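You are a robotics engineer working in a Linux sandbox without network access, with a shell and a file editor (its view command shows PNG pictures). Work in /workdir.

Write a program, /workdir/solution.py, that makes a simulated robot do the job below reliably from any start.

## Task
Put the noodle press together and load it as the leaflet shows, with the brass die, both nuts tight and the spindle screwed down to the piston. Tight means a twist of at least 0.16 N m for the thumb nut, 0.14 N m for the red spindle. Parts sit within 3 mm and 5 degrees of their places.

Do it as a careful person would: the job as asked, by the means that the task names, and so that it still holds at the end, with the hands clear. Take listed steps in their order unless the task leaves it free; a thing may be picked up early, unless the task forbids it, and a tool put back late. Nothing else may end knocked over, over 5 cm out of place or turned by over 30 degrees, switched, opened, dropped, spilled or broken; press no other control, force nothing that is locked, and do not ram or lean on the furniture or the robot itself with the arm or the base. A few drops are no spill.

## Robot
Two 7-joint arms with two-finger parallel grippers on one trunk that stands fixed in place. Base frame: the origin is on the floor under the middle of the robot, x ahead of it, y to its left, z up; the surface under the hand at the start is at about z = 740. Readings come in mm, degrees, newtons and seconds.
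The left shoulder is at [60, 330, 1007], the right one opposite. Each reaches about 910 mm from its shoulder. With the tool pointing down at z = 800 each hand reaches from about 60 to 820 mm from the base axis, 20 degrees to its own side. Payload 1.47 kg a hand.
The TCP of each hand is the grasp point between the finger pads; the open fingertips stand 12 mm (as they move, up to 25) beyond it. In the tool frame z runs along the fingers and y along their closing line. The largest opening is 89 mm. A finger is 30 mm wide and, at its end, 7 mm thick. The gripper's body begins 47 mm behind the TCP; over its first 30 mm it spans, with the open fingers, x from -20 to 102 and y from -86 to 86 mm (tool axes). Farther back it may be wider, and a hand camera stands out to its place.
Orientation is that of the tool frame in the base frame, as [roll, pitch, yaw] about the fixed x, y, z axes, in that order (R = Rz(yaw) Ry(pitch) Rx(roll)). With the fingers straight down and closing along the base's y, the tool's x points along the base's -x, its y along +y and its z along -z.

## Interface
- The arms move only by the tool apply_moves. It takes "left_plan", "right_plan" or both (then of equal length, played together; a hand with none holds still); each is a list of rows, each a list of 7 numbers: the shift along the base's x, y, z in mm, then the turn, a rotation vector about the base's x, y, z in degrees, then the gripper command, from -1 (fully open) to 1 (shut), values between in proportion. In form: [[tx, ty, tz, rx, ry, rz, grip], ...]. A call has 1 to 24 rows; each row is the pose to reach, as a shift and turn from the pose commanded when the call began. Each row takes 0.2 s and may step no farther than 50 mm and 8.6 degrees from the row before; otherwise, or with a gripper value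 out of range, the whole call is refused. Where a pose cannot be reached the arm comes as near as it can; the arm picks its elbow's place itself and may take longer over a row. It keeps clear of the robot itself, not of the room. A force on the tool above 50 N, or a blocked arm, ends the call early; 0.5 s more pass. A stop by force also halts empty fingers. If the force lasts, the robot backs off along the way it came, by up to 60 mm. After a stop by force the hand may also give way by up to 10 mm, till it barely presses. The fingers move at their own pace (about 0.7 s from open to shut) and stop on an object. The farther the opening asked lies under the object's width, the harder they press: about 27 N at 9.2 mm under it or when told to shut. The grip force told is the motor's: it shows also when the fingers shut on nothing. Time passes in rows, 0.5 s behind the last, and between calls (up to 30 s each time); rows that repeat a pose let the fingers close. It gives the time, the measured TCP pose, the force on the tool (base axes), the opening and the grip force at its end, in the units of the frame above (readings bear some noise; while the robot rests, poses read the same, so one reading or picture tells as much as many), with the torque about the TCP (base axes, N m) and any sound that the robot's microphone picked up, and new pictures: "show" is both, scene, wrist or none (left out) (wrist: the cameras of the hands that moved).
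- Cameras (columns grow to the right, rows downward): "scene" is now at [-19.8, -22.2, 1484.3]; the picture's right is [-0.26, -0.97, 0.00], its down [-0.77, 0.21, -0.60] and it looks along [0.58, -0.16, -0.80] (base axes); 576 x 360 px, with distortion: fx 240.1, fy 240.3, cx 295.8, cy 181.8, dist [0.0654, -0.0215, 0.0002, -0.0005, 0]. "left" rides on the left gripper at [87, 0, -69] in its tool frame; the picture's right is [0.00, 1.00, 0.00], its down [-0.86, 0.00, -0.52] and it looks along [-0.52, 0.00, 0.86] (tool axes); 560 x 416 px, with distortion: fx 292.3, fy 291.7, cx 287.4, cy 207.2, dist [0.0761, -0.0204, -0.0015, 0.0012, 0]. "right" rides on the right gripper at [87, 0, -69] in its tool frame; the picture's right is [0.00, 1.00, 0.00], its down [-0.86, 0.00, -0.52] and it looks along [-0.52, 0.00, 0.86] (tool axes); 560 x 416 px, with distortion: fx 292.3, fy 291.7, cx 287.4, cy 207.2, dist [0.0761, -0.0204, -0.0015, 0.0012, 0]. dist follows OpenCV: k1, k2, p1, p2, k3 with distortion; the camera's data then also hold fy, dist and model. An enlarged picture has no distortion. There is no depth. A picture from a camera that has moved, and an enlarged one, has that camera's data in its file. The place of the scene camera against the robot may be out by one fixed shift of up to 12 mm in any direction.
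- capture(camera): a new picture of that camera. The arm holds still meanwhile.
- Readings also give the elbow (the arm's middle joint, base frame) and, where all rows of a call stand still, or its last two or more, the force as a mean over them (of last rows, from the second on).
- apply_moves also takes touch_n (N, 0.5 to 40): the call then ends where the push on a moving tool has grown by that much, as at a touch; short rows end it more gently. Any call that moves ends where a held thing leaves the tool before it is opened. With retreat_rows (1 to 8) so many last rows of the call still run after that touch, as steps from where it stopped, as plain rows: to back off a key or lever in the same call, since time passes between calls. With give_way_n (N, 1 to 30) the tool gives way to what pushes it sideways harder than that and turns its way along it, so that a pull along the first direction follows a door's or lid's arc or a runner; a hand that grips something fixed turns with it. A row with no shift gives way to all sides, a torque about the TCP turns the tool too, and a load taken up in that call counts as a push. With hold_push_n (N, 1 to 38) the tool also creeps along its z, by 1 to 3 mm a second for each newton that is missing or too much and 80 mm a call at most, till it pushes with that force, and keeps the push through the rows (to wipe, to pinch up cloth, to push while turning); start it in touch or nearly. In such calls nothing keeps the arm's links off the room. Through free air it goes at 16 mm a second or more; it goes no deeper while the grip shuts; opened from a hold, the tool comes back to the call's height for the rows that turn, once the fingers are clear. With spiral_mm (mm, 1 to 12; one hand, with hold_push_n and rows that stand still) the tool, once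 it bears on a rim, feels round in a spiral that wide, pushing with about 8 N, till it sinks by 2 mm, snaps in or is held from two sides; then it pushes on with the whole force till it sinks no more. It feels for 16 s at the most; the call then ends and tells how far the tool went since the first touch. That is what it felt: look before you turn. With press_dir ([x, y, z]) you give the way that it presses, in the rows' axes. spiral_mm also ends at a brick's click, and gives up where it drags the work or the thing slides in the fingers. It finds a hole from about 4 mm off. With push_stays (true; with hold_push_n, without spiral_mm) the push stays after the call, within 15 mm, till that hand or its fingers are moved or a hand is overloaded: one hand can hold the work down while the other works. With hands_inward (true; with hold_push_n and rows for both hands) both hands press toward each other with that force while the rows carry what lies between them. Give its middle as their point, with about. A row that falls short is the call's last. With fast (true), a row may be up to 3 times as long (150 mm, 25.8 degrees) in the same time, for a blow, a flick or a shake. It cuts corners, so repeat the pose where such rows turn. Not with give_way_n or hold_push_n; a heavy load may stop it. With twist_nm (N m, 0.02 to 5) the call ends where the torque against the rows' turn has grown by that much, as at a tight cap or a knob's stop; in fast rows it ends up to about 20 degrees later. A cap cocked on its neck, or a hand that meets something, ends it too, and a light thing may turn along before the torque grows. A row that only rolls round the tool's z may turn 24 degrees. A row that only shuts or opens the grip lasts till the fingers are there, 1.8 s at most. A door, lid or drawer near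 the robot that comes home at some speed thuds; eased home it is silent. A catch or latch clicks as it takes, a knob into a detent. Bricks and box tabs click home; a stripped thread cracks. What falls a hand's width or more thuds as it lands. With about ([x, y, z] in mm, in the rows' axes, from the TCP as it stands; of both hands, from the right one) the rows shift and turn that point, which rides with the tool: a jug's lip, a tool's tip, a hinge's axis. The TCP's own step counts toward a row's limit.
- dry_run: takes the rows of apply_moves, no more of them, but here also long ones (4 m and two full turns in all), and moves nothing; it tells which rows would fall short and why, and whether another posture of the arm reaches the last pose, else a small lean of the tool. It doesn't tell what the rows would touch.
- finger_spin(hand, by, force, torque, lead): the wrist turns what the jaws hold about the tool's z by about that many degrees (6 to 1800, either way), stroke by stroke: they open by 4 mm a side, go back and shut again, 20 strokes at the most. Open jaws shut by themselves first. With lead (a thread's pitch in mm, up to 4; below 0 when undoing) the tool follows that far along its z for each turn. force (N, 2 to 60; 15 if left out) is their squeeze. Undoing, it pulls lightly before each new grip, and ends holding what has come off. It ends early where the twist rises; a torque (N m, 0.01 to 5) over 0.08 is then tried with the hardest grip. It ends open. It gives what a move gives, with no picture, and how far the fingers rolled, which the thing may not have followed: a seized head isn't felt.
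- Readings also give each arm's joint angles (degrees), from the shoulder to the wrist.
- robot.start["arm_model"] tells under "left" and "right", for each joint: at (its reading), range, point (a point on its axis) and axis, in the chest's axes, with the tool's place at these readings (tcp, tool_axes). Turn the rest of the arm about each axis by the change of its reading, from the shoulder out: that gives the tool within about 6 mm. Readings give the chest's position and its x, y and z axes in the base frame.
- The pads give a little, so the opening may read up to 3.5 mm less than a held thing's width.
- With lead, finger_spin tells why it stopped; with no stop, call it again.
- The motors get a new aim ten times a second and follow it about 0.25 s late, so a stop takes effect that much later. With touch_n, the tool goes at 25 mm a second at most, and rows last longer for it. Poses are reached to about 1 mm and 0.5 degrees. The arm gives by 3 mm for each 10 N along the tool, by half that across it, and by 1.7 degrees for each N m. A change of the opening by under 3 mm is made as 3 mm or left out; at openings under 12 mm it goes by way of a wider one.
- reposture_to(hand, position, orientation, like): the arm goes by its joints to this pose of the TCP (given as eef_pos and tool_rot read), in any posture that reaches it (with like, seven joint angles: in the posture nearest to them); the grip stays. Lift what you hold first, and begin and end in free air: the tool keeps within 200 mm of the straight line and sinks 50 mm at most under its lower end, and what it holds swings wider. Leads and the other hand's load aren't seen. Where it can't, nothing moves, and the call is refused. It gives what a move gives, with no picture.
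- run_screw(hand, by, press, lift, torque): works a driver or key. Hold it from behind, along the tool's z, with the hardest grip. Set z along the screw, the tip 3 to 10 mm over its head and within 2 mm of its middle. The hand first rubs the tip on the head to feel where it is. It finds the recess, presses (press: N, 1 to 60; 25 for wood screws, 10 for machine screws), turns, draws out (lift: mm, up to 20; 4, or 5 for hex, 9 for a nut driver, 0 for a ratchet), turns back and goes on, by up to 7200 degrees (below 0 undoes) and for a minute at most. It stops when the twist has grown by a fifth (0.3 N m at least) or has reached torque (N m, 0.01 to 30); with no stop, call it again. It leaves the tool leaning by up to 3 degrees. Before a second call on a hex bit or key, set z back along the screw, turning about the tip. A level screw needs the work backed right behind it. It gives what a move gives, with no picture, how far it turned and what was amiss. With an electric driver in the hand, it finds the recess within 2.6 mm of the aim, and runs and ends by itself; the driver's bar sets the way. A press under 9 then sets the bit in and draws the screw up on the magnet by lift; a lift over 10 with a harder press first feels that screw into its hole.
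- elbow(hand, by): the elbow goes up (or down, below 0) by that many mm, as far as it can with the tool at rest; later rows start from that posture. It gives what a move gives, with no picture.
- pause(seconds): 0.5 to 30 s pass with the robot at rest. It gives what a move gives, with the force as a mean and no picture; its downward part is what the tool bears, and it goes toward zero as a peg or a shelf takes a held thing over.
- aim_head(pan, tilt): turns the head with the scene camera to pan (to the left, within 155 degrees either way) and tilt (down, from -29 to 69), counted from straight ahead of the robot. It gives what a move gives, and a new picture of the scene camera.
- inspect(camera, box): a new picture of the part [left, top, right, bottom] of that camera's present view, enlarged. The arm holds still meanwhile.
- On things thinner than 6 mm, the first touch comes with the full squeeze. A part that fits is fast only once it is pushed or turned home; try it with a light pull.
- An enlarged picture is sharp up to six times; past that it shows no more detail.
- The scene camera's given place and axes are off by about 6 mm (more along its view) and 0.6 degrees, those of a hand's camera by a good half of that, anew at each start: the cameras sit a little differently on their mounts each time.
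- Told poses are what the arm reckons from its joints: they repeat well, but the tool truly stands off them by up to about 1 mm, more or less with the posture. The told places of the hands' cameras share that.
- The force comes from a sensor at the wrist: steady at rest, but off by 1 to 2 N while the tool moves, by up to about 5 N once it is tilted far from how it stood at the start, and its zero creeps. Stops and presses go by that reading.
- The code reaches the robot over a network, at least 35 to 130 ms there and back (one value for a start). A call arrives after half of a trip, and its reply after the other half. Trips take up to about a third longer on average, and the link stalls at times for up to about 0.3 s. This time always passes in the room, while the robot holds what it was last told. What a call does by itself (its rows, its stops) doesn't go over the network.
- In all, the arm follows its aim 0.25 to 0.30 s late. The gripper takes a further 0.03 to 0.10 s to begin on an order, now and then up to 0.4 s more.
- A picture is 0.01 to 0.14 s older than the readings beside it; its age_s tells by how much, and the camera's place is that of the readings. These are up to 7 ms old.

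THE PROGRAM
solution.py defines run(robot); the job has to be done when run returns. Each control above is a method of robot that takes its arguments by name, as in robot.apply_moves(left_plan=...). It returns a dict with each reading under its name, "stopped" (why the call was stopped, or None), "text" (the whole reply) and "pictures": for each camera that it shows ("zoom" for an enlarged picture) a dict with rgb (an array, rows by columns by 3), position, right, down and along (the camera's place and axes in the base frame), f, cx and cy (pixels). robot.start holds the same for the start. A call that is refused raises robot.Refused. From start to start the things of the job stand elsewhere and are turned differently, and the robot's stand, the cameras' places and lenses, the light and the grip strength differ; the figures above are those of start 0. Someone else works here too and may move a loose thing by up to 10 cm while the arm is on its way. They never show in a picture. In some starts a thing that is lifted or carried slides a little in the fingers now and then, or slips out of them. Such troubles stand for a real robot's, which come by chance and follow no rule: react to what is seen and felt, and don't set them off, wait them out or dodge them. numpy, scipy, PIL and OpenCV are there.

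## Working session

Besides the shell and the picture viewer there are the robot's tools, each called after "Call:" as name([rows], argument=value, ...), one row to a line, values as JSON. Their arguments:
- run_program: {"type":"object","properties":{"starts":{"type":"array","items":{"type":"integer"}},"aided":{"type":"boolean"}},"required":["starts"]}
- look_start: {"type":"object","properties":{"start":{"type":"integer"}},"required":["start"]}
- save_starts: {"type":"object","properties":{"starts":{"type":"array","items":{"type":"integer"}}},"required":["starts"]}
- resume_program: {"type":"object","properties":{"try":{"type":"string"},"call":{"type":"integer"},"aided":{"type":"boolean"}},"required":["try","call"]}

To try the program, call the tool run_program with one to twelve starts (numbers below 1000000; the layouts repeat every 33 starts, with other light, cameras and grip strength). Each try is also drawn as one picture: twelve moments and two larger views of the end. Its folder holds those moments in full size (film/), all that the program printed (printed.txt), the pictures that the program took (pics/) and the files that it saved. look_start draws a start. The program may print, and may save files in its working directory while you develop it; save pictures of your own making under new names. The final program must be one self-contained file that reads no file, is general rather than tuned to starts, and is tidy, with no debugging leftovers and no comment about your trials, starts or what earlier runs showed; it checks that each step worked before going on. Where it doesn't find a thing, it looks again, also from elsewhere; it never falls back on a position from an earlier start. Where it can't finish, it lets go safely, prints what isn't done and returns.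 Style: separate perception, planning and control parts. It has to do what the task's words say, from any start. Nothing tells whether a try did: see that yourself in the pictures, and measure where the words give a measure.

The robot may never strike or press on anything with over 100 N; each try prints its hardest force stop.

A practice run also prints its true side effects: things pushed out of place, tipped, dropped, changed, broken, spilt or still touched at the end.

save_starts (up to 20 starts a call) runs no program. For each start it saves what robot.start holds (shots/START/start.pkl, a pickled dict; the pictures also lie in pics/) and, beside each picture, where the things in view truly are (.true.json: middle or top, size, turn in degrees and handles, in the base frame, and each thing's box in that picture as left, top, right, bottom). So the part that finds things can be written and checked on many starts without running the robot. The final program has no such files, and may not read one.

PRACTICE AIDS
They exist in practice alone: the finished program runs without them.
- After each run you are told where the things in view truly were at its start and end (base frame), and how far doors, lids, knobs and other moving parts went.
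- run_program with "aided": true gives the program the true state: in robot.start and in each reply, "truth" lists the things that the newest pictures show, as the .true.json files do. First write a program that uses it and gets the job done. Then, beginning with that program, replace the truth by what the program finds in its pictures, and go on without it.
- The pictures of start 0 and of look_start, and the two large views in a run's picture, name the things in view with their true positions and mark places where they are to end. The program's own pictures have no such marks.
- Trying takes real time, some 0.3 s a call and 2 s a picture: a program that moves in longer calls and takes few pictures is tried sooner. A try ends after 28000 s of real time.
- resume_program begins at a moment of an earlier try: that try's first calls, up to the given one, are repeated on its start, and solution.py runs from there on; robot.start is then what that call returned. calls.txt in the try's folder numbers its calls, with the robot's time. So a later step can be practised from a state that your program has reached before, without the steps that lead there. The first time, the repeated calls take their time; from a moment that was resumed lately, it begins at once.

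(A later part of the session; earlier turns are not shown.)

Call:
run_program(starts=[106,109,200,201,202,203,204,205], aided=true)

```text
start 106: the program ran to its end; ended at 1142 s after 617 calls; force stops 0; side effects: none; picture: runs/046_start106/film.png
truly, at the start (base frame, mm): noodle press stand middle [534.0, 280.0, 847.0], turned -69.0 degrees; noodle dish middle [351.0, 393.0, 759.0], turned -7.0 degrees; wooden cradle middle [513.0, 577.0, 748.0], turned 137.0 degrees; brass die middle [322.0, 515.0, 750.0], turned -59.0 degrees; steel barrel middle [662.0, 309.0, 775.0], turned 25.0 degrees; rice dough middle [629.0, -154.0, 766.0], turned 108.0 degrees; piston middle [375.0, 242.0, 757.0], turned -52.0 degrees; cross bar middle [557.0, 98.0, 749.0], turned 24.0 degrees; thumb nut middle [441.0, 29.0, 748.0], turned 14.0 degrees; thumb nut middle [721.0, 139.0, 748.0], turned -67.0 degrees; red spindle middle [701.0, -132.0, 756.0], turned 92.0 degrees; dough board middle [526.0, -106.0, 742.0], turned -75.0 degrees; spindle rest middle [696.0, -47.0, 755.0], turned -75.0 degrees; slotted steel die middle [333.0, 618.0, 750.0], turned -75.0 degrees
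truly, at the end (base frame, mm): noodle press stand middle [534.0, 280.0, 847.0], turned -69.0 degrees; noodle dish middle [534.0, 281.0, 783.0], turned -27.0 degrees; wooden cradle middle [534.0, 280.0, 824.0], turned 111.0 degrees; brass die middle [535.0, 280.0, 834.0], turned -111.0 degrees; steel barrel middle [534.0, 280.0, 872.0], turned 7.0 degrees; rice dough middle [533.0, 281.0, 863.0], turned 148.0 degrees; piston middle [535.0, 280.0, 908.0], turned -46.0 degrees; cross bar middle [533.0, 280.0, 936.0], turned -69.0 degrees; thumb nut middle [563.0, 206.0, 950.0], turned 53.0 degrees; thumb nut middle [505.0, 355.0, 950.0], turned -63.0 degrees; red spindle middle [533.0, 280.0, 957.0], turned -95.0 degrees
the thumb nut is tight at 0.31 N m
the thumb nut is tight at 0.34 N m
the spindle is tight at 0.53 N m
the press is put together and loaded
real 2235 cpu 94

start 109: the program ran to its end; ended at 1373 s after 780 calls; force stops 0; side effects: none; picture: runs/046_start109/film.png
truly, at the start (base frame, mm): noodle press stand middle [672.0, 42.0, 847.0], turned -79.0 degrees; noodle dish middle [498.0, 27.0, 759.0], turned 60.0 degrees; wooden cradle middle [723.0, 346.0, 748.0], turned -80.0 degrees; brass die middle [584.0, 281.0, 750.0], turned 1.0 degrees; steel barrel middle [493.0, -193.0, 775.0], turned 2.0 degrees; rice dough middle [700.0, -469.0, 766.0], turned -19.0 degrees; piston middle [535.0, -472.0, 757.0], turned -82.0 degrees; cross bar middle [639.0, -231.0, 749.0], turned 28.0 degrees; thumb nut middle [510.0, -111.0, 748.0], turned 165.0 degrees; thumb nut middle [837.0, -316.0, 748.0], turned -10.0 degrees; red spindle middle [604.0, -343.0, 756.0], turned 111.0 degrees; dough board middle [527.0, -389.0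, 742.0], turned -94.0 degrees; spindle rest middle [707.0, -387.0, 755.0], turned -94.0 degrees; slotted steel die middle [576.0, 359.0, 750.0], turned -94.0 degrees
truly, at the end (base frame, mm): noodle press stand middle [672.0, 42.0, 847.0], turned -79.0 degrees; noodle dish middle [672.0, 42.0, 783.0], turned 30.0 degrees; wooden cradle middle [673.0, 42.0, 824.0], turned -79.0 degrees; brass die middle [672.0, 42.0, 834.0], turned 43.0 degrees; steel barrel middle [672.0, 42.0, 872.0], turned 17.0 degrees; piston middle [672.0, 42.0, 907.0], turned 45.0 degrees; cross bar middle [672.0, 41.0, 936.0], turned 101.0 degrees; thumb nut middle [687.0, -37.0, 950.0], turned -108.0 degrees; thumb nut middle [657.0, 120.0, 950.0], turned -34.0 degrees; red spindle middle [672.0, 41.0, 957.0], turned -64.0 degrees
setback: the cross bar slipped in the left hand
setback: the thumb nut slipped in the left hand
the thumb nut is tight at 0.29 N m
the thumb nut is tight at 0.30 N m
the spindle is tight at 0.42 N m
the press is put together and loaded
real 2630 cpu 107

start 200: the program ran to its end; ended at 1299 s after 708 calls; force stops 0; side effects: none; picture: runs/046_start200/film.png
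truly, at the start (base frame, mm): noodle press stand middle [438.0, 118.0, 847.0], turned -88.0 degrees; noodle dish middle [374.0, 312.0, 759.0], turned 36.0 degrees; wooden cradle middle [554.0, 432.0, 748.0], turned 163.0 degrees; brass die middle [339.0, 453.0, 750.0], turned 48.0 degrees; steel barrel middle [610.0, -70.0, 775.0], turned 127.0 degrees; rice dough middle [372.0, -166.0, 769.0], turned -141.0 degrees; piston middle [565.0, 114.0, 757.0], turned 43.0 degrees; cross bar middle [496.0, -150.0, 749.0], turned -85.0 degrees; thumb nut middle [331.0, 42.0, 748.0], turned 12.0 degrees; thumb nut middle [759.0, -64.0, 748.0], turned 71.0 degrees; red spindle middle [650.0, -250.0, 756.0], turned 62.0 degrees; dough board middle [387.0, -114.0, 742.0], turned -74.0 degrees; spindle rest middle [601.0, -165.0, 755.0], turned -86.0 degrees
truly, at the end (base frame, mm): noodle press stand middle [437.0, 118.0, 847.0], turned -88.0 degrees; noodle dish middle [437.0, 117.0, 783.0], turned -68.0 degrees; wooden cradle middle [437.0, 118.0, 824.0], turned 92.0 degrees; brass die middle [437.0, 117.0, 834.0], turned -21.0 degrees; steel barrel middle [437.0, 117.0, 872.0], turned 148.0 degrees; piston middle [438.0, 117.0, 908.0], turned 45.0 degrees; cross bar middle [437.0, 117.0, 936.0], turned -88.0 degrees; thumb nut middle [435.0, 198.0, 950.0], turned 52.0 degrees; thumb nut middle [440.0, 38.0, 950.0], turned 100.0 degrees; red spindle middle [437.0, 117.0, 957.0], turned -89.0 degrees
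setback: the fingers didn't close on the dish
setback: the dish lies differently than seen before
setback: the dish slipped in the left hand
setback: the brass die slipped in the left hand
the thumb nut is tight at 0.29 N m
the thumb nut is tight at 0.36 N m
the spindle is tight at 0.55 N m
the press is put together and loaded
real 2506 cpu 100

start 201: the program ran to its end; ended at 1193 s after 694 calls; force stops 0; side effects: none; picture: runs/046_start201/film.png
truly, at the start (base frame, mm): noodle press stand middle [599.0, -52.0, 847.0], turned -11.0 degrees; noodle dish middle [474.0, 117.0, 759.0], turned -22.0 degrees; wooden cradle middle [638.0, 249.0, 748.0], turned 87.0 degrees; brass die middle [466.0, 255.0, 750.0], turned -114.0 degrees; steel barrel middle [383.0, -497.0, 775.0], turned -174.0 degrees; rice dough middle [752.0, -225.0, 766.0], turned 140.0 degrees; piston middle [576.0, -499.0, 757.0], turned -47.0 degrees; cross bar middle [443.0, -228.0, 749.0], turned -127.0 degrees; thumb nut middle [485.0, -524.0, 748.0], turned 89.0 degrees; thumb nut middle [422.0, -6.0, 748.0], turned -10.0 degrees; red spindle middle [617.0, -200.0, 756.0], turned -162.0 degrees; dough board middle [447.0, -390.0, 742.0], turned -94.0 degrees; spindle rest middle [628.0, -388.0, 755.0], turned -94.0 degrees
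truly, at the end (base frame, mm): noodle press stand middle [599.0, -52.0, 847.0], turned -11.0 degrees; noodle dish middle [599.0, -52.0, 783.0], turned 10.0 degrees; wooden cradle middle [599.0, -52.0, 824.0], turned 169.0 degrees; brass die middle [599.0, -53.0, 834.0], turned -151.0 degrees; steel barrel middle [599.0, -53.0, 872.0], turned 174.0 degrees; rice dough middle [600.0, -55.0, 863.0], turned 149.0 degrees; piston middle [599.0, -53.0, 907.0], turned -3.0 degrees; cross bar middle [599.0, -53.0, 936.0], turned 169.0 degrees; thumb nut middle [678.0, -67.0, 950.0], turned 157.0 degrees; thumb nut middle [521.0, -37.0, 950.0], turned 1.0 degrees; red spindle middle [599.0, -53.0, 957.0], turned -46.0 degrees
the thumb nut is tight at 0.29 N m
the thumb nut is tight at 0.31 N m
the spindle is tight at 0.50 N m
the press is put together and loaded
real 2370 cpu 99

start 202: the program ran to its end; ended at 1300 s after 740 calls; force stops 0; side effects: none; picture: runs/046_start202/film.png
truly, at the start (base frame, mm): noodle press stand middle [504.0, -104.0, 847.0], turned -101.0 degrees; noodle dish middle [340.0, -124.0, 759.0], turned 76.0 degrees; wooden cradle middle [600.0, 140.0, 748.0], turned -73.0 degrees; brass die middle [442.0, 169.0, 750.0], turned 133.0 degrees; steel barrel middle [368.0, -225.0, 775.0], turned 57.0 degrees; rice dough middle [347.0, -467.0, 769.0], turned 50.0 degrees; piston middle [626.0, -462.0, 757.0], turned -141.0 degrees; cross bar middle [600.0, -291.0, 749.0], turned 167.0 degrees; thumb nut middle [616.0, -190.0, 748.0], turned 168.0 degrees; thumb nut middle [598.0, -370.0, 748.0], turned 59.0 degrees; red spindle middle [371.0, -331.0, 756.0], turned -42.0 degrees; spindle rest middle [517.0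, -445.0, 755.0], turned -102.0 degrees; dough board middle [397.0, -448.0, 742.0], turned -79.0 degrees; slotted steel die middle [486.0, 312.0, 750.0], turned -102.0 degrees; noodle press leaflet middle [793.0, -80.0, 873.0], turned -102.0 degrees
truly, at the end (base frame, mm): noodle press stand middle [504.0, -103.0, 847.0], turned -101.0 degrees; noodle dish middle [504.0, -104.0, 783.0], turned 104.0 degrees; wooden cradle middle [505.0, -103.0, 824.0], turned -101.0 degrees; brass die middle [505.0, -104.0, 834.0], turned 121.0 degrees; steel barrel middle [505.0, -104.0, 872.0], turned 49.0 degrees; piston middle [505.0, -104.0, 908.0], turned -101.0 degrees; cross bar middle [505.0, -103.0, 936.0], turned -101.0 degrees; thumb nut middle [520.0, -25.0, 950.0], turned 165.0 degrees; thumb nut middle [489.0, -182.0, 950.0], turned 87.0 degrees; red spindle middle [505.0, -103.0, 957.0], turned -51.0 degrees
setback: the cross bar slipped in the right hand
the thumb nut is tight at 0.30 N m
the thumb nut is tight at 0.32 N m
setback: the spindle has caught on one side
setback: the spindle has caught on one side
the spindle is tight at 0.46 N m
the press is put together and loaded
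real 2679 cpu 120

start 203: the program ran to its end; ended at 1349 s after 704 calls; force stops 0; side effects: none; picture: runs/046_start203/film.png
truly, at the start (base frame, mm): noodle press stand middle [626.0, 206.0, 847.0], turned 108.0 degrees; noodle dish middle [408.0, 323.0, 759.0], turned 102.0 degrees; wooden cradle middle [525.0, 532.0, 748.0], turned 126.0 degrees; brass die middle [339.0, 419.0, 750.0], turned -11.0 degrees; steel barrel middle [436.0, 67.0, 775.0], turned -144.0 degrees; rice dough middle [417.0, -8.0, 766.0], turned 10.0 degrees; piston middle [461.0, 165.0, 757.0], turned 121.0 degrees; cross bar middle [838.0, 16.0, 749.0], turned -71.0 degrees; thumb nut middle [384.0, 194.0, 748.0], turned -34.0 degrees; thumb nut middle [607.0, 22.0, 748.0], turned 100.0 degrees; red spindle middle [682.0, -217.0, 756.0], turned -138.0 degrees; dough board middle [515.0, -178.0, 742.0], turned -77.0 degrees; slotted steel die middle [340.0, 551.0, 750.0], turned -77.0 degrees
truly, at the end (base frame, mm): noodle press stand middle [626.0, 206.0, 847.0], turned 108.0 degrees; noodle dish middle [625.0, 206.0, 783.0], turned 31.0 degrees; wooden cradle middle [626.0, 206.0, 824.0], turned -72.0 degrees; brass die middle [627.0, 206.0, 834.0], turned -53.0 degrees; steel barrel middle [626.0, 206.0, 872.0], turned -123.0 degrees; rice dough middle [626.0, 204.0, 863.0], turned 45.0 degrees; piston middle [627.0, 206.0, 907.0], turned 124.0 degrees; cross bar middle [627.0, 206.0, 936.0], turned -72.0 degrees; thumb nut middle [602.0, 282.0, 950.0], turned 2.0 degrees; thumb nut middle [651.0, 130.0, 950.0], turned 75.0 degrees; red spindle middle [627.0, 206.0, 957.0], turned -103.0 degrees
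setback: the fingers didn't close on the cradle
setback: the cradle lies differently than seen before
setback: the cradle has slid in the fingers
setback: the barrel slipped in the left hand
the thumb nut is tight at 0.28 N m
the thumb nut is tight at 0.32 N m
the spindle is tight at 0.39 N m
the press is put together and loaded
real 2537 cpu 128

start 204: the program ran to its end; ended at 1301 s after 769 calls; force stops 0; side effects: none; picture: runs/046_start204/film.png
truly, at the start (base frame, mm): noodle press stand middle [629.0, 20.0, 847.0], turned 155.0 degrees; noodle dish middle [435.0, -67.0, 759.0], turned -177.0 degrees; wooden cradle middle [630.0, 291.0, 748.0], turned -87.0 degrees; brass die middle [744.0, 197.0, 750.0], turned 28.0 degrees; steel barrel middle [546.0, -182.0, 775.0], turned 25.0 degrees; rice dough middle [431.0, -155.0, 766.0], turned 172.0 degrees; piston middle [709.0, -183.0, 757.0], turned -43.0 degrees; cross bar middle [546.0, -362.0, 749.0], turned -77.0 degrees; thumb nut middle [391.0, -260.0, 748.0], turned -119.0 degrees; thumb nut middle [804.0, -301.0, 748.0], turned 100.0 degrees; red spindle middle [704.0, -464.0, 756.0], turned -141.0 degrees; dough board middle [468.0, -380.0, 742.0], turned -93.0 degrees; spindle rest middle [649.0, -375.0, 755.0], turned -93.0 degrees; slotted steel die middle [506.0, 369.0, 750.0], turned -93.0 degrees
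truly, at the end (base frame, mm): noodle press stand middle [630.0, 20.0, 847.0], turned 155.0 degrees; noodle dish middle [630.0, 21.0, 783.0], turned 111.0 degrees; wooden cradle middle [630.0, 21.0, 824.0], turned -24.0 degrees; brass die middle [630.0, 20.0, 834.0], turned -8.0 degrees; steel barrel middle [631.0, 20.0, 872.0], turned -30.0 degrees; rice dough middle [630.0, 20.0, 863.0], turned -152.0 degrees; piston middle [630.0, 20.0, 907.0], turned -27.0 degrees; cross bar middle [630.0, 20.0, 936.0], turned -25.0 degrees; thumb nut middle [557.0, 54.0, 950.0], turned 82.0 degrees; thumb nut middle [702.0, -13.0, 950.0], turned 69.0 degrees; red spindle middle [630.0, 20.0, 957.0], turned -30.0 degrees
setback: the brass die slipped in the left hand
setback: the thumb nut slipped in the left hand
the thumb nut is tight at 0.31 N m
the thumb nut is tight at 0.31 N m
the spindle is tight at 0.64 N m
the press is put together and loaded
real 2531 cpu 95

start 205: the program ran to its end; ended at 1178 s after 625 calls; force stops 0; side effects: none; picture: runs/046_start205/film.png
truly, at the start (base frame, mm): noodle press stand middle [534.0, 280.0, 847.0], turned -69.0 degrees; noodle dish middle [351.0, 393.0, 759.0], turned -7.0 degrees; wooden cradle middle [513.0, 578.0, 748.0], turned 137.0 degrees; brass die middle [322.0, 515.0, 750.0], turned -59.0 degrees; steel barrel middle [662.0, 309.0, 775.0], turned 25.0 degrees; rice dough middle [629.0, -154.0, 766.0], turned 108.0 degrees; piston middle [375.0, 242.0, 757.0], turned -52.0 degrees; cross bar middle [557.0, 98.0, 749.0], turned 24.0 degrees; thumb nut middle [441.0, 29.0, 748.0], turned 14.0 degrees; thumb nut middle [721.0, 139.0, 748.0], turned -67.0 degrees; red spindle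 middle [701.0, -132.0, 756.0], turned 92.0 degrees; slotted steel die middle [333.0, 618.0, 750.0], turned -75.0 degrees; dough board middle [526.0, -106.0, 742.0], turned -75.0 degrees; noodle press leaflet middle [824.0, 424.0, 873.0], turned -82.0 degrees; spindle rest middle [696.0, -47.0, 755.0], turned -75.0 degrees
truly, at the end (base frame, mm): noodle press stand middle [534.0, 280.0, 847.0], turned -69.0 degrees; noodle dish middle [534.0, 280.0, 783.0], turned -24.0 degrees; wooden cradle middle [534.0, 280.0, 824.0], turned 111.0 degrees; brass die middle [533.0, 280.0, 834.0], turned -111.0 degrees; steel barrel middle [534.0, 281.0, 872.0], turned 6.0 degrees; piston middle [534.0, 280.0, 908.0], turned -47.0 degrees; cross bar middle [534.0, 280.0, 936.0], turned -69.0 degrees; thumb nut middle [563.0, 206.0, 950.0], turned 53.0 degrees; thumb nut middle [505.0, 355.0, 950.0], turned -63.0 degrees; red spindle middle [534.0, 280.0, 957.0], turned -94.0 degrees
setback: the fingers didn't close on the brass die
setback: the brass die lies differently than seen before
the thumb nut is tight at 0.31 N m
the thumb nut is tight at 0.32 N m
the spindle is tight at 0.55 N m
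the press is put together and loaded
real 2362 cpu 95
```

```bash
cd /workdir; for r in runs/046_start*; do echo "$r $(grep -A1 'placed dough' $r/log.txt | cut -d']' -f2- | tr '\n' ' ') $(grep 'closed dough' $r/log.txt | awk '{print $5,$6}' | tr '\n' ' ')"; done; grep -h "placed" runs/046_start*/log.txt | awk '{n=$4; s=$NF; if(!(n in m)||s<m[n])m[n]=s; c[n]++} END{for(k in m)print k,m[k],c[k]}'; grep -v " J " runs/046_start202/log.txt | awk '/== step 9/{p=1} /first turn/{if(p)exit} p' | cut -c1-150
```

```text
runs/046_start106  placed dough [0.43 0.46 0.21] 0.27 0.94        err [-0.08 -0.05 -0.6 ]  34.10 3.2 
runs/046_start109  placed dough [ 0.18  0.79 -0.08] 0.28 0.95        err [-0.24  0.43 -0.45]  34.50 3.4 
runs/046_start200  placed dough [-2.04  0.93  0.13] 0.54 0.96        err [-0.24  0.86 -0.45]  34.00 2.5 
runs/046_start201  placed dough [-1.31  2.27  0.3 ] 0.14 0.88        err [-0.95 -0.8  -0.73]  34.30 2.4 
runs/046_start202  placed dough [-0.56 -0.46  0.14] 0.22 0.91        err [ 0.66 -1.73 -0.32]  34.00 2.6 
runs/046_start203  placed dough [-1.31  0.68  0.1 ] 0.36 0.94        err [-0.7  -0.2  -0.31]  34.00 3.3 
runs/046_start204  placed dough [0.45 0.11 0.56] 0.21 0.96        err [ 0.05  0.03 -0.5 ]  33.70 4.0 
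runs/046_start205  placed dough [ 1.76 -0.88  0.06] 0.30 0.94        err [-0.45 -1.45 -0.53]  33.90 3.0 
spindle 0.70 8
cross 0.64 8
barrel 0.83 8
cradle 0.57 8
dish 0.77 8
dough 0.88 8
piston 0.76 8
thumb 0.80 16
brass 0.80 8
[523 928s] == step 9
[523 928s] plans spindle [('Carry', (8.0), 'right', (0, 30, 180))]
[525 935s] look spindle (([ 6.6 , -0.11,  1.64]), 0.77, 1.94, 0.16, 70.5)
[525 935s]       err [4.6  0.08 1.22]
[530 944s] closed spindle 46.80 27.5 push [-0.5 -0.   0.6]
[532 946s]       err [ 3.12  0.06 -0.04]
[532 946s] load [ 0.47 -0.55  1.71] [10.5   1.24 -8.7 ] 0.77 depth 13.50
[532 946s] lookout spindle [0. 0. 0.] [0.82 0.82]
[536 957s]       err [ 3.08  0.46 -0.22]
[536 957s] load [ 0.47 -0.66 -0.29] [1.3  0.38 0.45] 0.75 depth 13.00
[537 957s] press [-0.89  1.08  0.03] 0.32 0.53
[541 964s] lower left 3.50
[542 965s]    ease 3.40 [-0.3 -0.9  3.1] [-0.06 -0.04 -0.02]
[543 966s]    ease 3.40 [-0.8 -0.4  6.4] [0.02 0.04 0.  ]
[544 967s]    ease 3.40 [ 0.2 -0.4  7.3] [ 0.06 -0.02 -0.01]
[545 968s]    ease 3.40 [ 0.4 -0.2  7.2] [ 0.05 -0.02 -0.02]
[546 969s]    ease 3.40 [-1.4 -0.6  8.6] [0.09 0.08 0.  ]
[548 970s]       err [1.96 0.33 0.05]
[548 970s] load [-0.69 -0.22 -0.39] [ 0.46 -0.83  0.31] 0.79 depth 13.50
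[548 970s] inserted 3.52
[548 970s]    spiral from 1012.00
[549 988s]    spiral to 1008.60
[551 990s]       err [-0.37  2.8  -0.11]
[551 990s] load [ 1.55  0.08 -2.87] [-0.11 -3.38 -0.89] 0.79 depth 12.00
[552 992s] lower left 3.43
[553 993s]    ease 3.50 [-1.6  0.5  4.8] [0.02 0.05 0.01]
[554 994s]    ease 3.50 [-2.1  0.4  5.8] [0.06 0.05 0.01]
[555 995s]    ease 3.40 [-0.2  0.6  5.8] [ 0.13 -0.02  0.03]
[556 996s]    ease 3.10 [-2.7  0.   8.4] [0.09 0.05 0.01]
[557 997s]    ease 3.00 [-1.3  0.5  7.8] [ 0.09 -0.05 -0.01]
[558 998s]    ease 3.00 [-1.4  0.5  9.1] [ 0.11 -0.01  0.02]
[559 999s]    ease 3.00 [-1.6  0.5  9.1] [ 0.11 -0.05  0.  ]
[561 1000s]       err [-0.56  2.55 -0.15]
[561 1000s] load [-0.8   0.3  -0.76] [-0.48 -2.47 -0.42] 0.79 depth 13.00
[561 1000s] inserted 3.51
[568 1010s] PRINT setback: the spindle has caught on one side
[568 1010s] == step 9
[573 1013s]       err [-0.05  1.55 -0.67]
[573 1013s] load [-1.03  0.1  -0.55] [-0.49 -1.7  -0.62] 0.84 depth 13.00
[573 1013s] lookout spindle [ 80. -30.   0.] [0.5 1. ]
[575 1018s]       err [-0.87  1.46  0.25]
[575 1018s] load [-1.38  0.07  1.65] [-0.34 -0.71 -0.53] 0.83 depth 12.00
[576 1018s] press [ 0.18  0.58 -0.6 ] -0.11 0.51
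[580 1025s] lower left 4.13
[581 1026s]    ease 4.10 [-0.7 -1.4  3.4] [-0.02 -0.02 -0.03]
[582 1027s]    ease 4.00 [-1.  -0.8  4.7] [0.04 0.04 0.  ]
[583 1028s]    ease 4.00 [-0.8 -1.5  7.7] [-0.    0.01 -0.01]
[584 1029s]    ease 3.90 [-0.  -0.4  7.3] [ 0.07 -0.01  0.  ]
[585 1030s]    ease 3.90 [-2.  -0.9  9.4] [0.08 0.14 0.03]
[587 1031s]       err [-0.39  0.61 -0.14]
[587 1031s] load [-0.46  0.24 -0.24] [-0.14 -0.82 -0.34] 0.85 depth 12.00
[587 1031s] inserted 3.94
[587 1031s]    spiral from 1008.00
[588 1050s]    spiral to 1000.60
[590 1051s]       err [-0.28 -0.38  0.85]
[590 1051s] load [-4.36  0.62 -9.15] [ -0.47 -23.28  -1.15] 0.78 depth 13.50
[591 1053s] lower left 3.85
[592 1054s]    ease 3.90 [-1.39 -0.09  3.4 ] [ 0.02  0.06 -0.02]
[593 1055s]    ease 3.90 [-1.89 -0.39  6.6 ] [ 0.01  0.1  -0.  ]
[594 1056s]    ease 3.80 [-0.29  0.11  6.3 ] [ 0.04 -0.04 -0.03]
[595 1057s]    ease 3.40 [-0.69  0.51  7.6 ] [ 0.04 -0.02 -0.02]
[596 1058s]    ease 3.20 [-0.79  0.9   8.8 ] [ 0.09 -0.02 -0.03]
[597 1059s]    ease 2.50 [-0.89  1.11  8.9 ] [ 0.06  0.01 -0.01]
[598 1060s]    ease 2.50 [-0.99  1.11  8.8 ] [ 0.06  0.   -0.02]
[599 1061s]    ease 2.40 [-0.99  0.81  8.7 ] [ 0.1   0.   -0.02]
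[600 1062s]    ease 1.80 [0.11 1.4  8.5 ] [ 0.04 -0.13 -0.04]
[601 1063s]    ease 1.20 [-1.19  1.4   8.7 ] [ 0.02 -0.06 -0.05]
[602 1064s]    ease 0.20 [0.51 1.9  7.6 ] [ 0.08 -0.13 -0.02]
[604 1065s]       err [-0.43 -0.48 -0.73]
[604 1065s] load [-1.16  0.41 -2.04] [-0.11 -6.35 -0.69] 0.80 depth 14.00
[604 1065s] inserted 2.98
[610 1072s] PRINT setback: the spindle has caught on one side
[610 1072s] == step 9
[615 1076s]       err [-0.2   0.29 -0.27]
[615 1076s] load [ 0.25  0.08 -0.41] [-0.03 -0.6  -0.29] 0.80 depth 14.00
[617 1083s]       err [0.47 0.13 0.83]
[617 1083s] load [0.92 0.04 2.76] [0.15 3.4  0.15] 0.83 depth 13.00
[621 1090s] plans spindle [('Carry', (7.7), 'right', (0, -30, 0))]
[624 1094s] look spindle (([1.14, 1.65, 0.41]), 0.86, 2.05, 0.26, 71.1)
[624 1094s]       err [2.14 0.65 0.54]
[629 1103s] closed spindle 46.10 27.9 push [-0.1 -0.1  0.1]
[631 1104s]       err [0.57 0.61 1.05]
[631 1104s] load [-0.62 -0.16  0.4 ] [  9.16  -0.06 -10.43] 0.86 depth 14.00
[631 1104s] lookout spindle [ 80. -55.  25.] [0.81 0.98]
[635 1113s]       err [ 0.87 -0.42  0.16]
[635 1113s] load [-0.22  0.08 -0.02] [ 0.45 -0.11  0.13] 0.79 depth 14.00
[636 1113s] press [-0.07 -0.1  -0.03] -0.01 0.53
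[640 1121s] lower left 1.06
[641 1122s]    ease 1.10 [ 2.1 -1.2  1.6] [-0.02  0.15 -0.05]
[642 1123s]    ease 1.10 [ 1.  -0.5  3.2] [ 0.03  0.27 -0.  ]
[643 1124s]    ease 1.10 [-2.1 -1.4  5.2] [ 0.04  0.3  -0.02]
[644 1125s]    ease 1.10 [-0.2 -0.7  6.2] [-0.01  0.34 -0.01]
[645 1126s]    ease 1.10 [-0.7 -0.7  7.6] [-0.01  0.37 -0.02]
[647 1127s]       err [ 0.02 -0.56  0.62]
[647 1127s] load [-0.15 -0.21  0.29] [-0.18 -0.27 -0.33] 0.80 depth 14.00
[647 1127s] inserted 0.72
```

```bash
cd /workdir; python3 dev/final.py | tail -3; cmp solution.py dev/sol_046.py && echo same; diff dev/sol_043.py solution.py | grep '^>' | cut -c1-125; grep -n -E "trace|show\(|dump\(|open\(|pickle|truth|import " solution.py; ls runs | sed 's/.*start//' | sed 's/_.*//' | sort -n | uniq | tr '\n' ' '
```

```text
undefined set()
2802 lines, longest 120 over 120: 0 over 140: 0
same
>            DOUGH: [Pinch(pose(), 41, 51, 39.4, 0), Pinch(pose(), 20, 33, 39.4, 3),
>                    Pinch(pose((0, 0, 26.5), rotation(X * 90)), -8, 8, 53, 3)],
>     if shape is DOUGH and frame[:3, 2] @ like[:3, 2] < -0.5:
>         frame = frame @ pose(2 * shape.middle, rotation(X * 180))
>         if shape is DOUGH and lean(frame) > 45 and not grips:  # held gently by one end, it would swing down
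>             live &= np.array([[grip.family[0] > 0] for grip in self.grips])
> DOUGH_SQUEEZE = 6.5  # mm under its width: enough to carry it, far from denting it
>         self.heed_slip(stop)
>     def heed_slip(self, stop):
>         if stop and "left the tool" in stop and self.load is not None:
>             raise Trouble(f"the {self.load.shape.name} slipped in the {self.side} hand")
> 
>         self.heed_slip(self.rig.readings["stopped"])
>         soft = shape is DOUGH
>         self.set_opening(width - DOUGH_SQUEEZE if soft else 0.0)
>         if soft and not self.is_holding() or abs(self.opening + soft * DOUGH_SQUEEZE - width) > 6.0:
>             self.set_opening(roomy_opening(self.opening + DOUGH_SQUEEZE * soft))
>                 if found:
>                     self.take_note(seen)
>     def take_note(self, thing):
>         """Adds a thing that has turned up to the scene, and measures its neighbours anew, which it may have nudged."""
>         neighbours = [other for shape in dict.fromkeys(ON_TABLE) for other in self.loose(shape)
>                       if other.distance(thing.skin).min() < 15]
>         self.scene.things.append(thing)
>         for other in neighbours:
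>             hand = self.look_from_elsewhere(other.centre, (220, 290, 380))
>             if hand:
>                 self.look_for(hand, other)
> 
>             held.shape = model_dough(min(hand.opening / 39.4, 1.0))
>             if attempt == 1 and not step.snug:
>             if not step.snug or height() > near_enough:  # a snug part that is down is too hidden to be measured
>                 self.measure_load(hand, self.press)
>         if seen.score < 0.45:
>         least_score = {CRADLE: 0.42, BAR: 0.42, SPINDLE: 0.5}.get(thing.shape, 0.6)  # round seats look like their parts
>             in_line = seen.score > least_score and np.abs(miss[:2]).max() < most_shift and lean(seen.frame) < most_lean
>         self.give_up_pending(seen if seen.score > least_score else None)
12:import collections
13:import contextlib
14:import functools
15:import itertools
16:import math
18:import cv2
19:import numpy as np
20:from numpy.lib.stride_tricks import sliding_window_view
21:from scipy.spatial.distance import cdist
22:from scipy.spatial.transform import Rotation
2319:        """Goes from one view of the table to the next: near the last trace, from the head, then all over.
0 1 2 3 4 5 6 7 8 9 10 11 12 13 14 15 16 17 18 19 20 21 22 23 24 25 26 27 28 29 30 31 32 33 34 35 36 37 38 39 40 41 42 43 44 45 46 47 48 49 50 51 52 53 54 55 56 57 58 59 60 61 62 63 64 66 67 68 69 71 72 74 75 76 100 101 102 103 104 105 106 107 108 109 110 200 201 202 203 204 205 
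```

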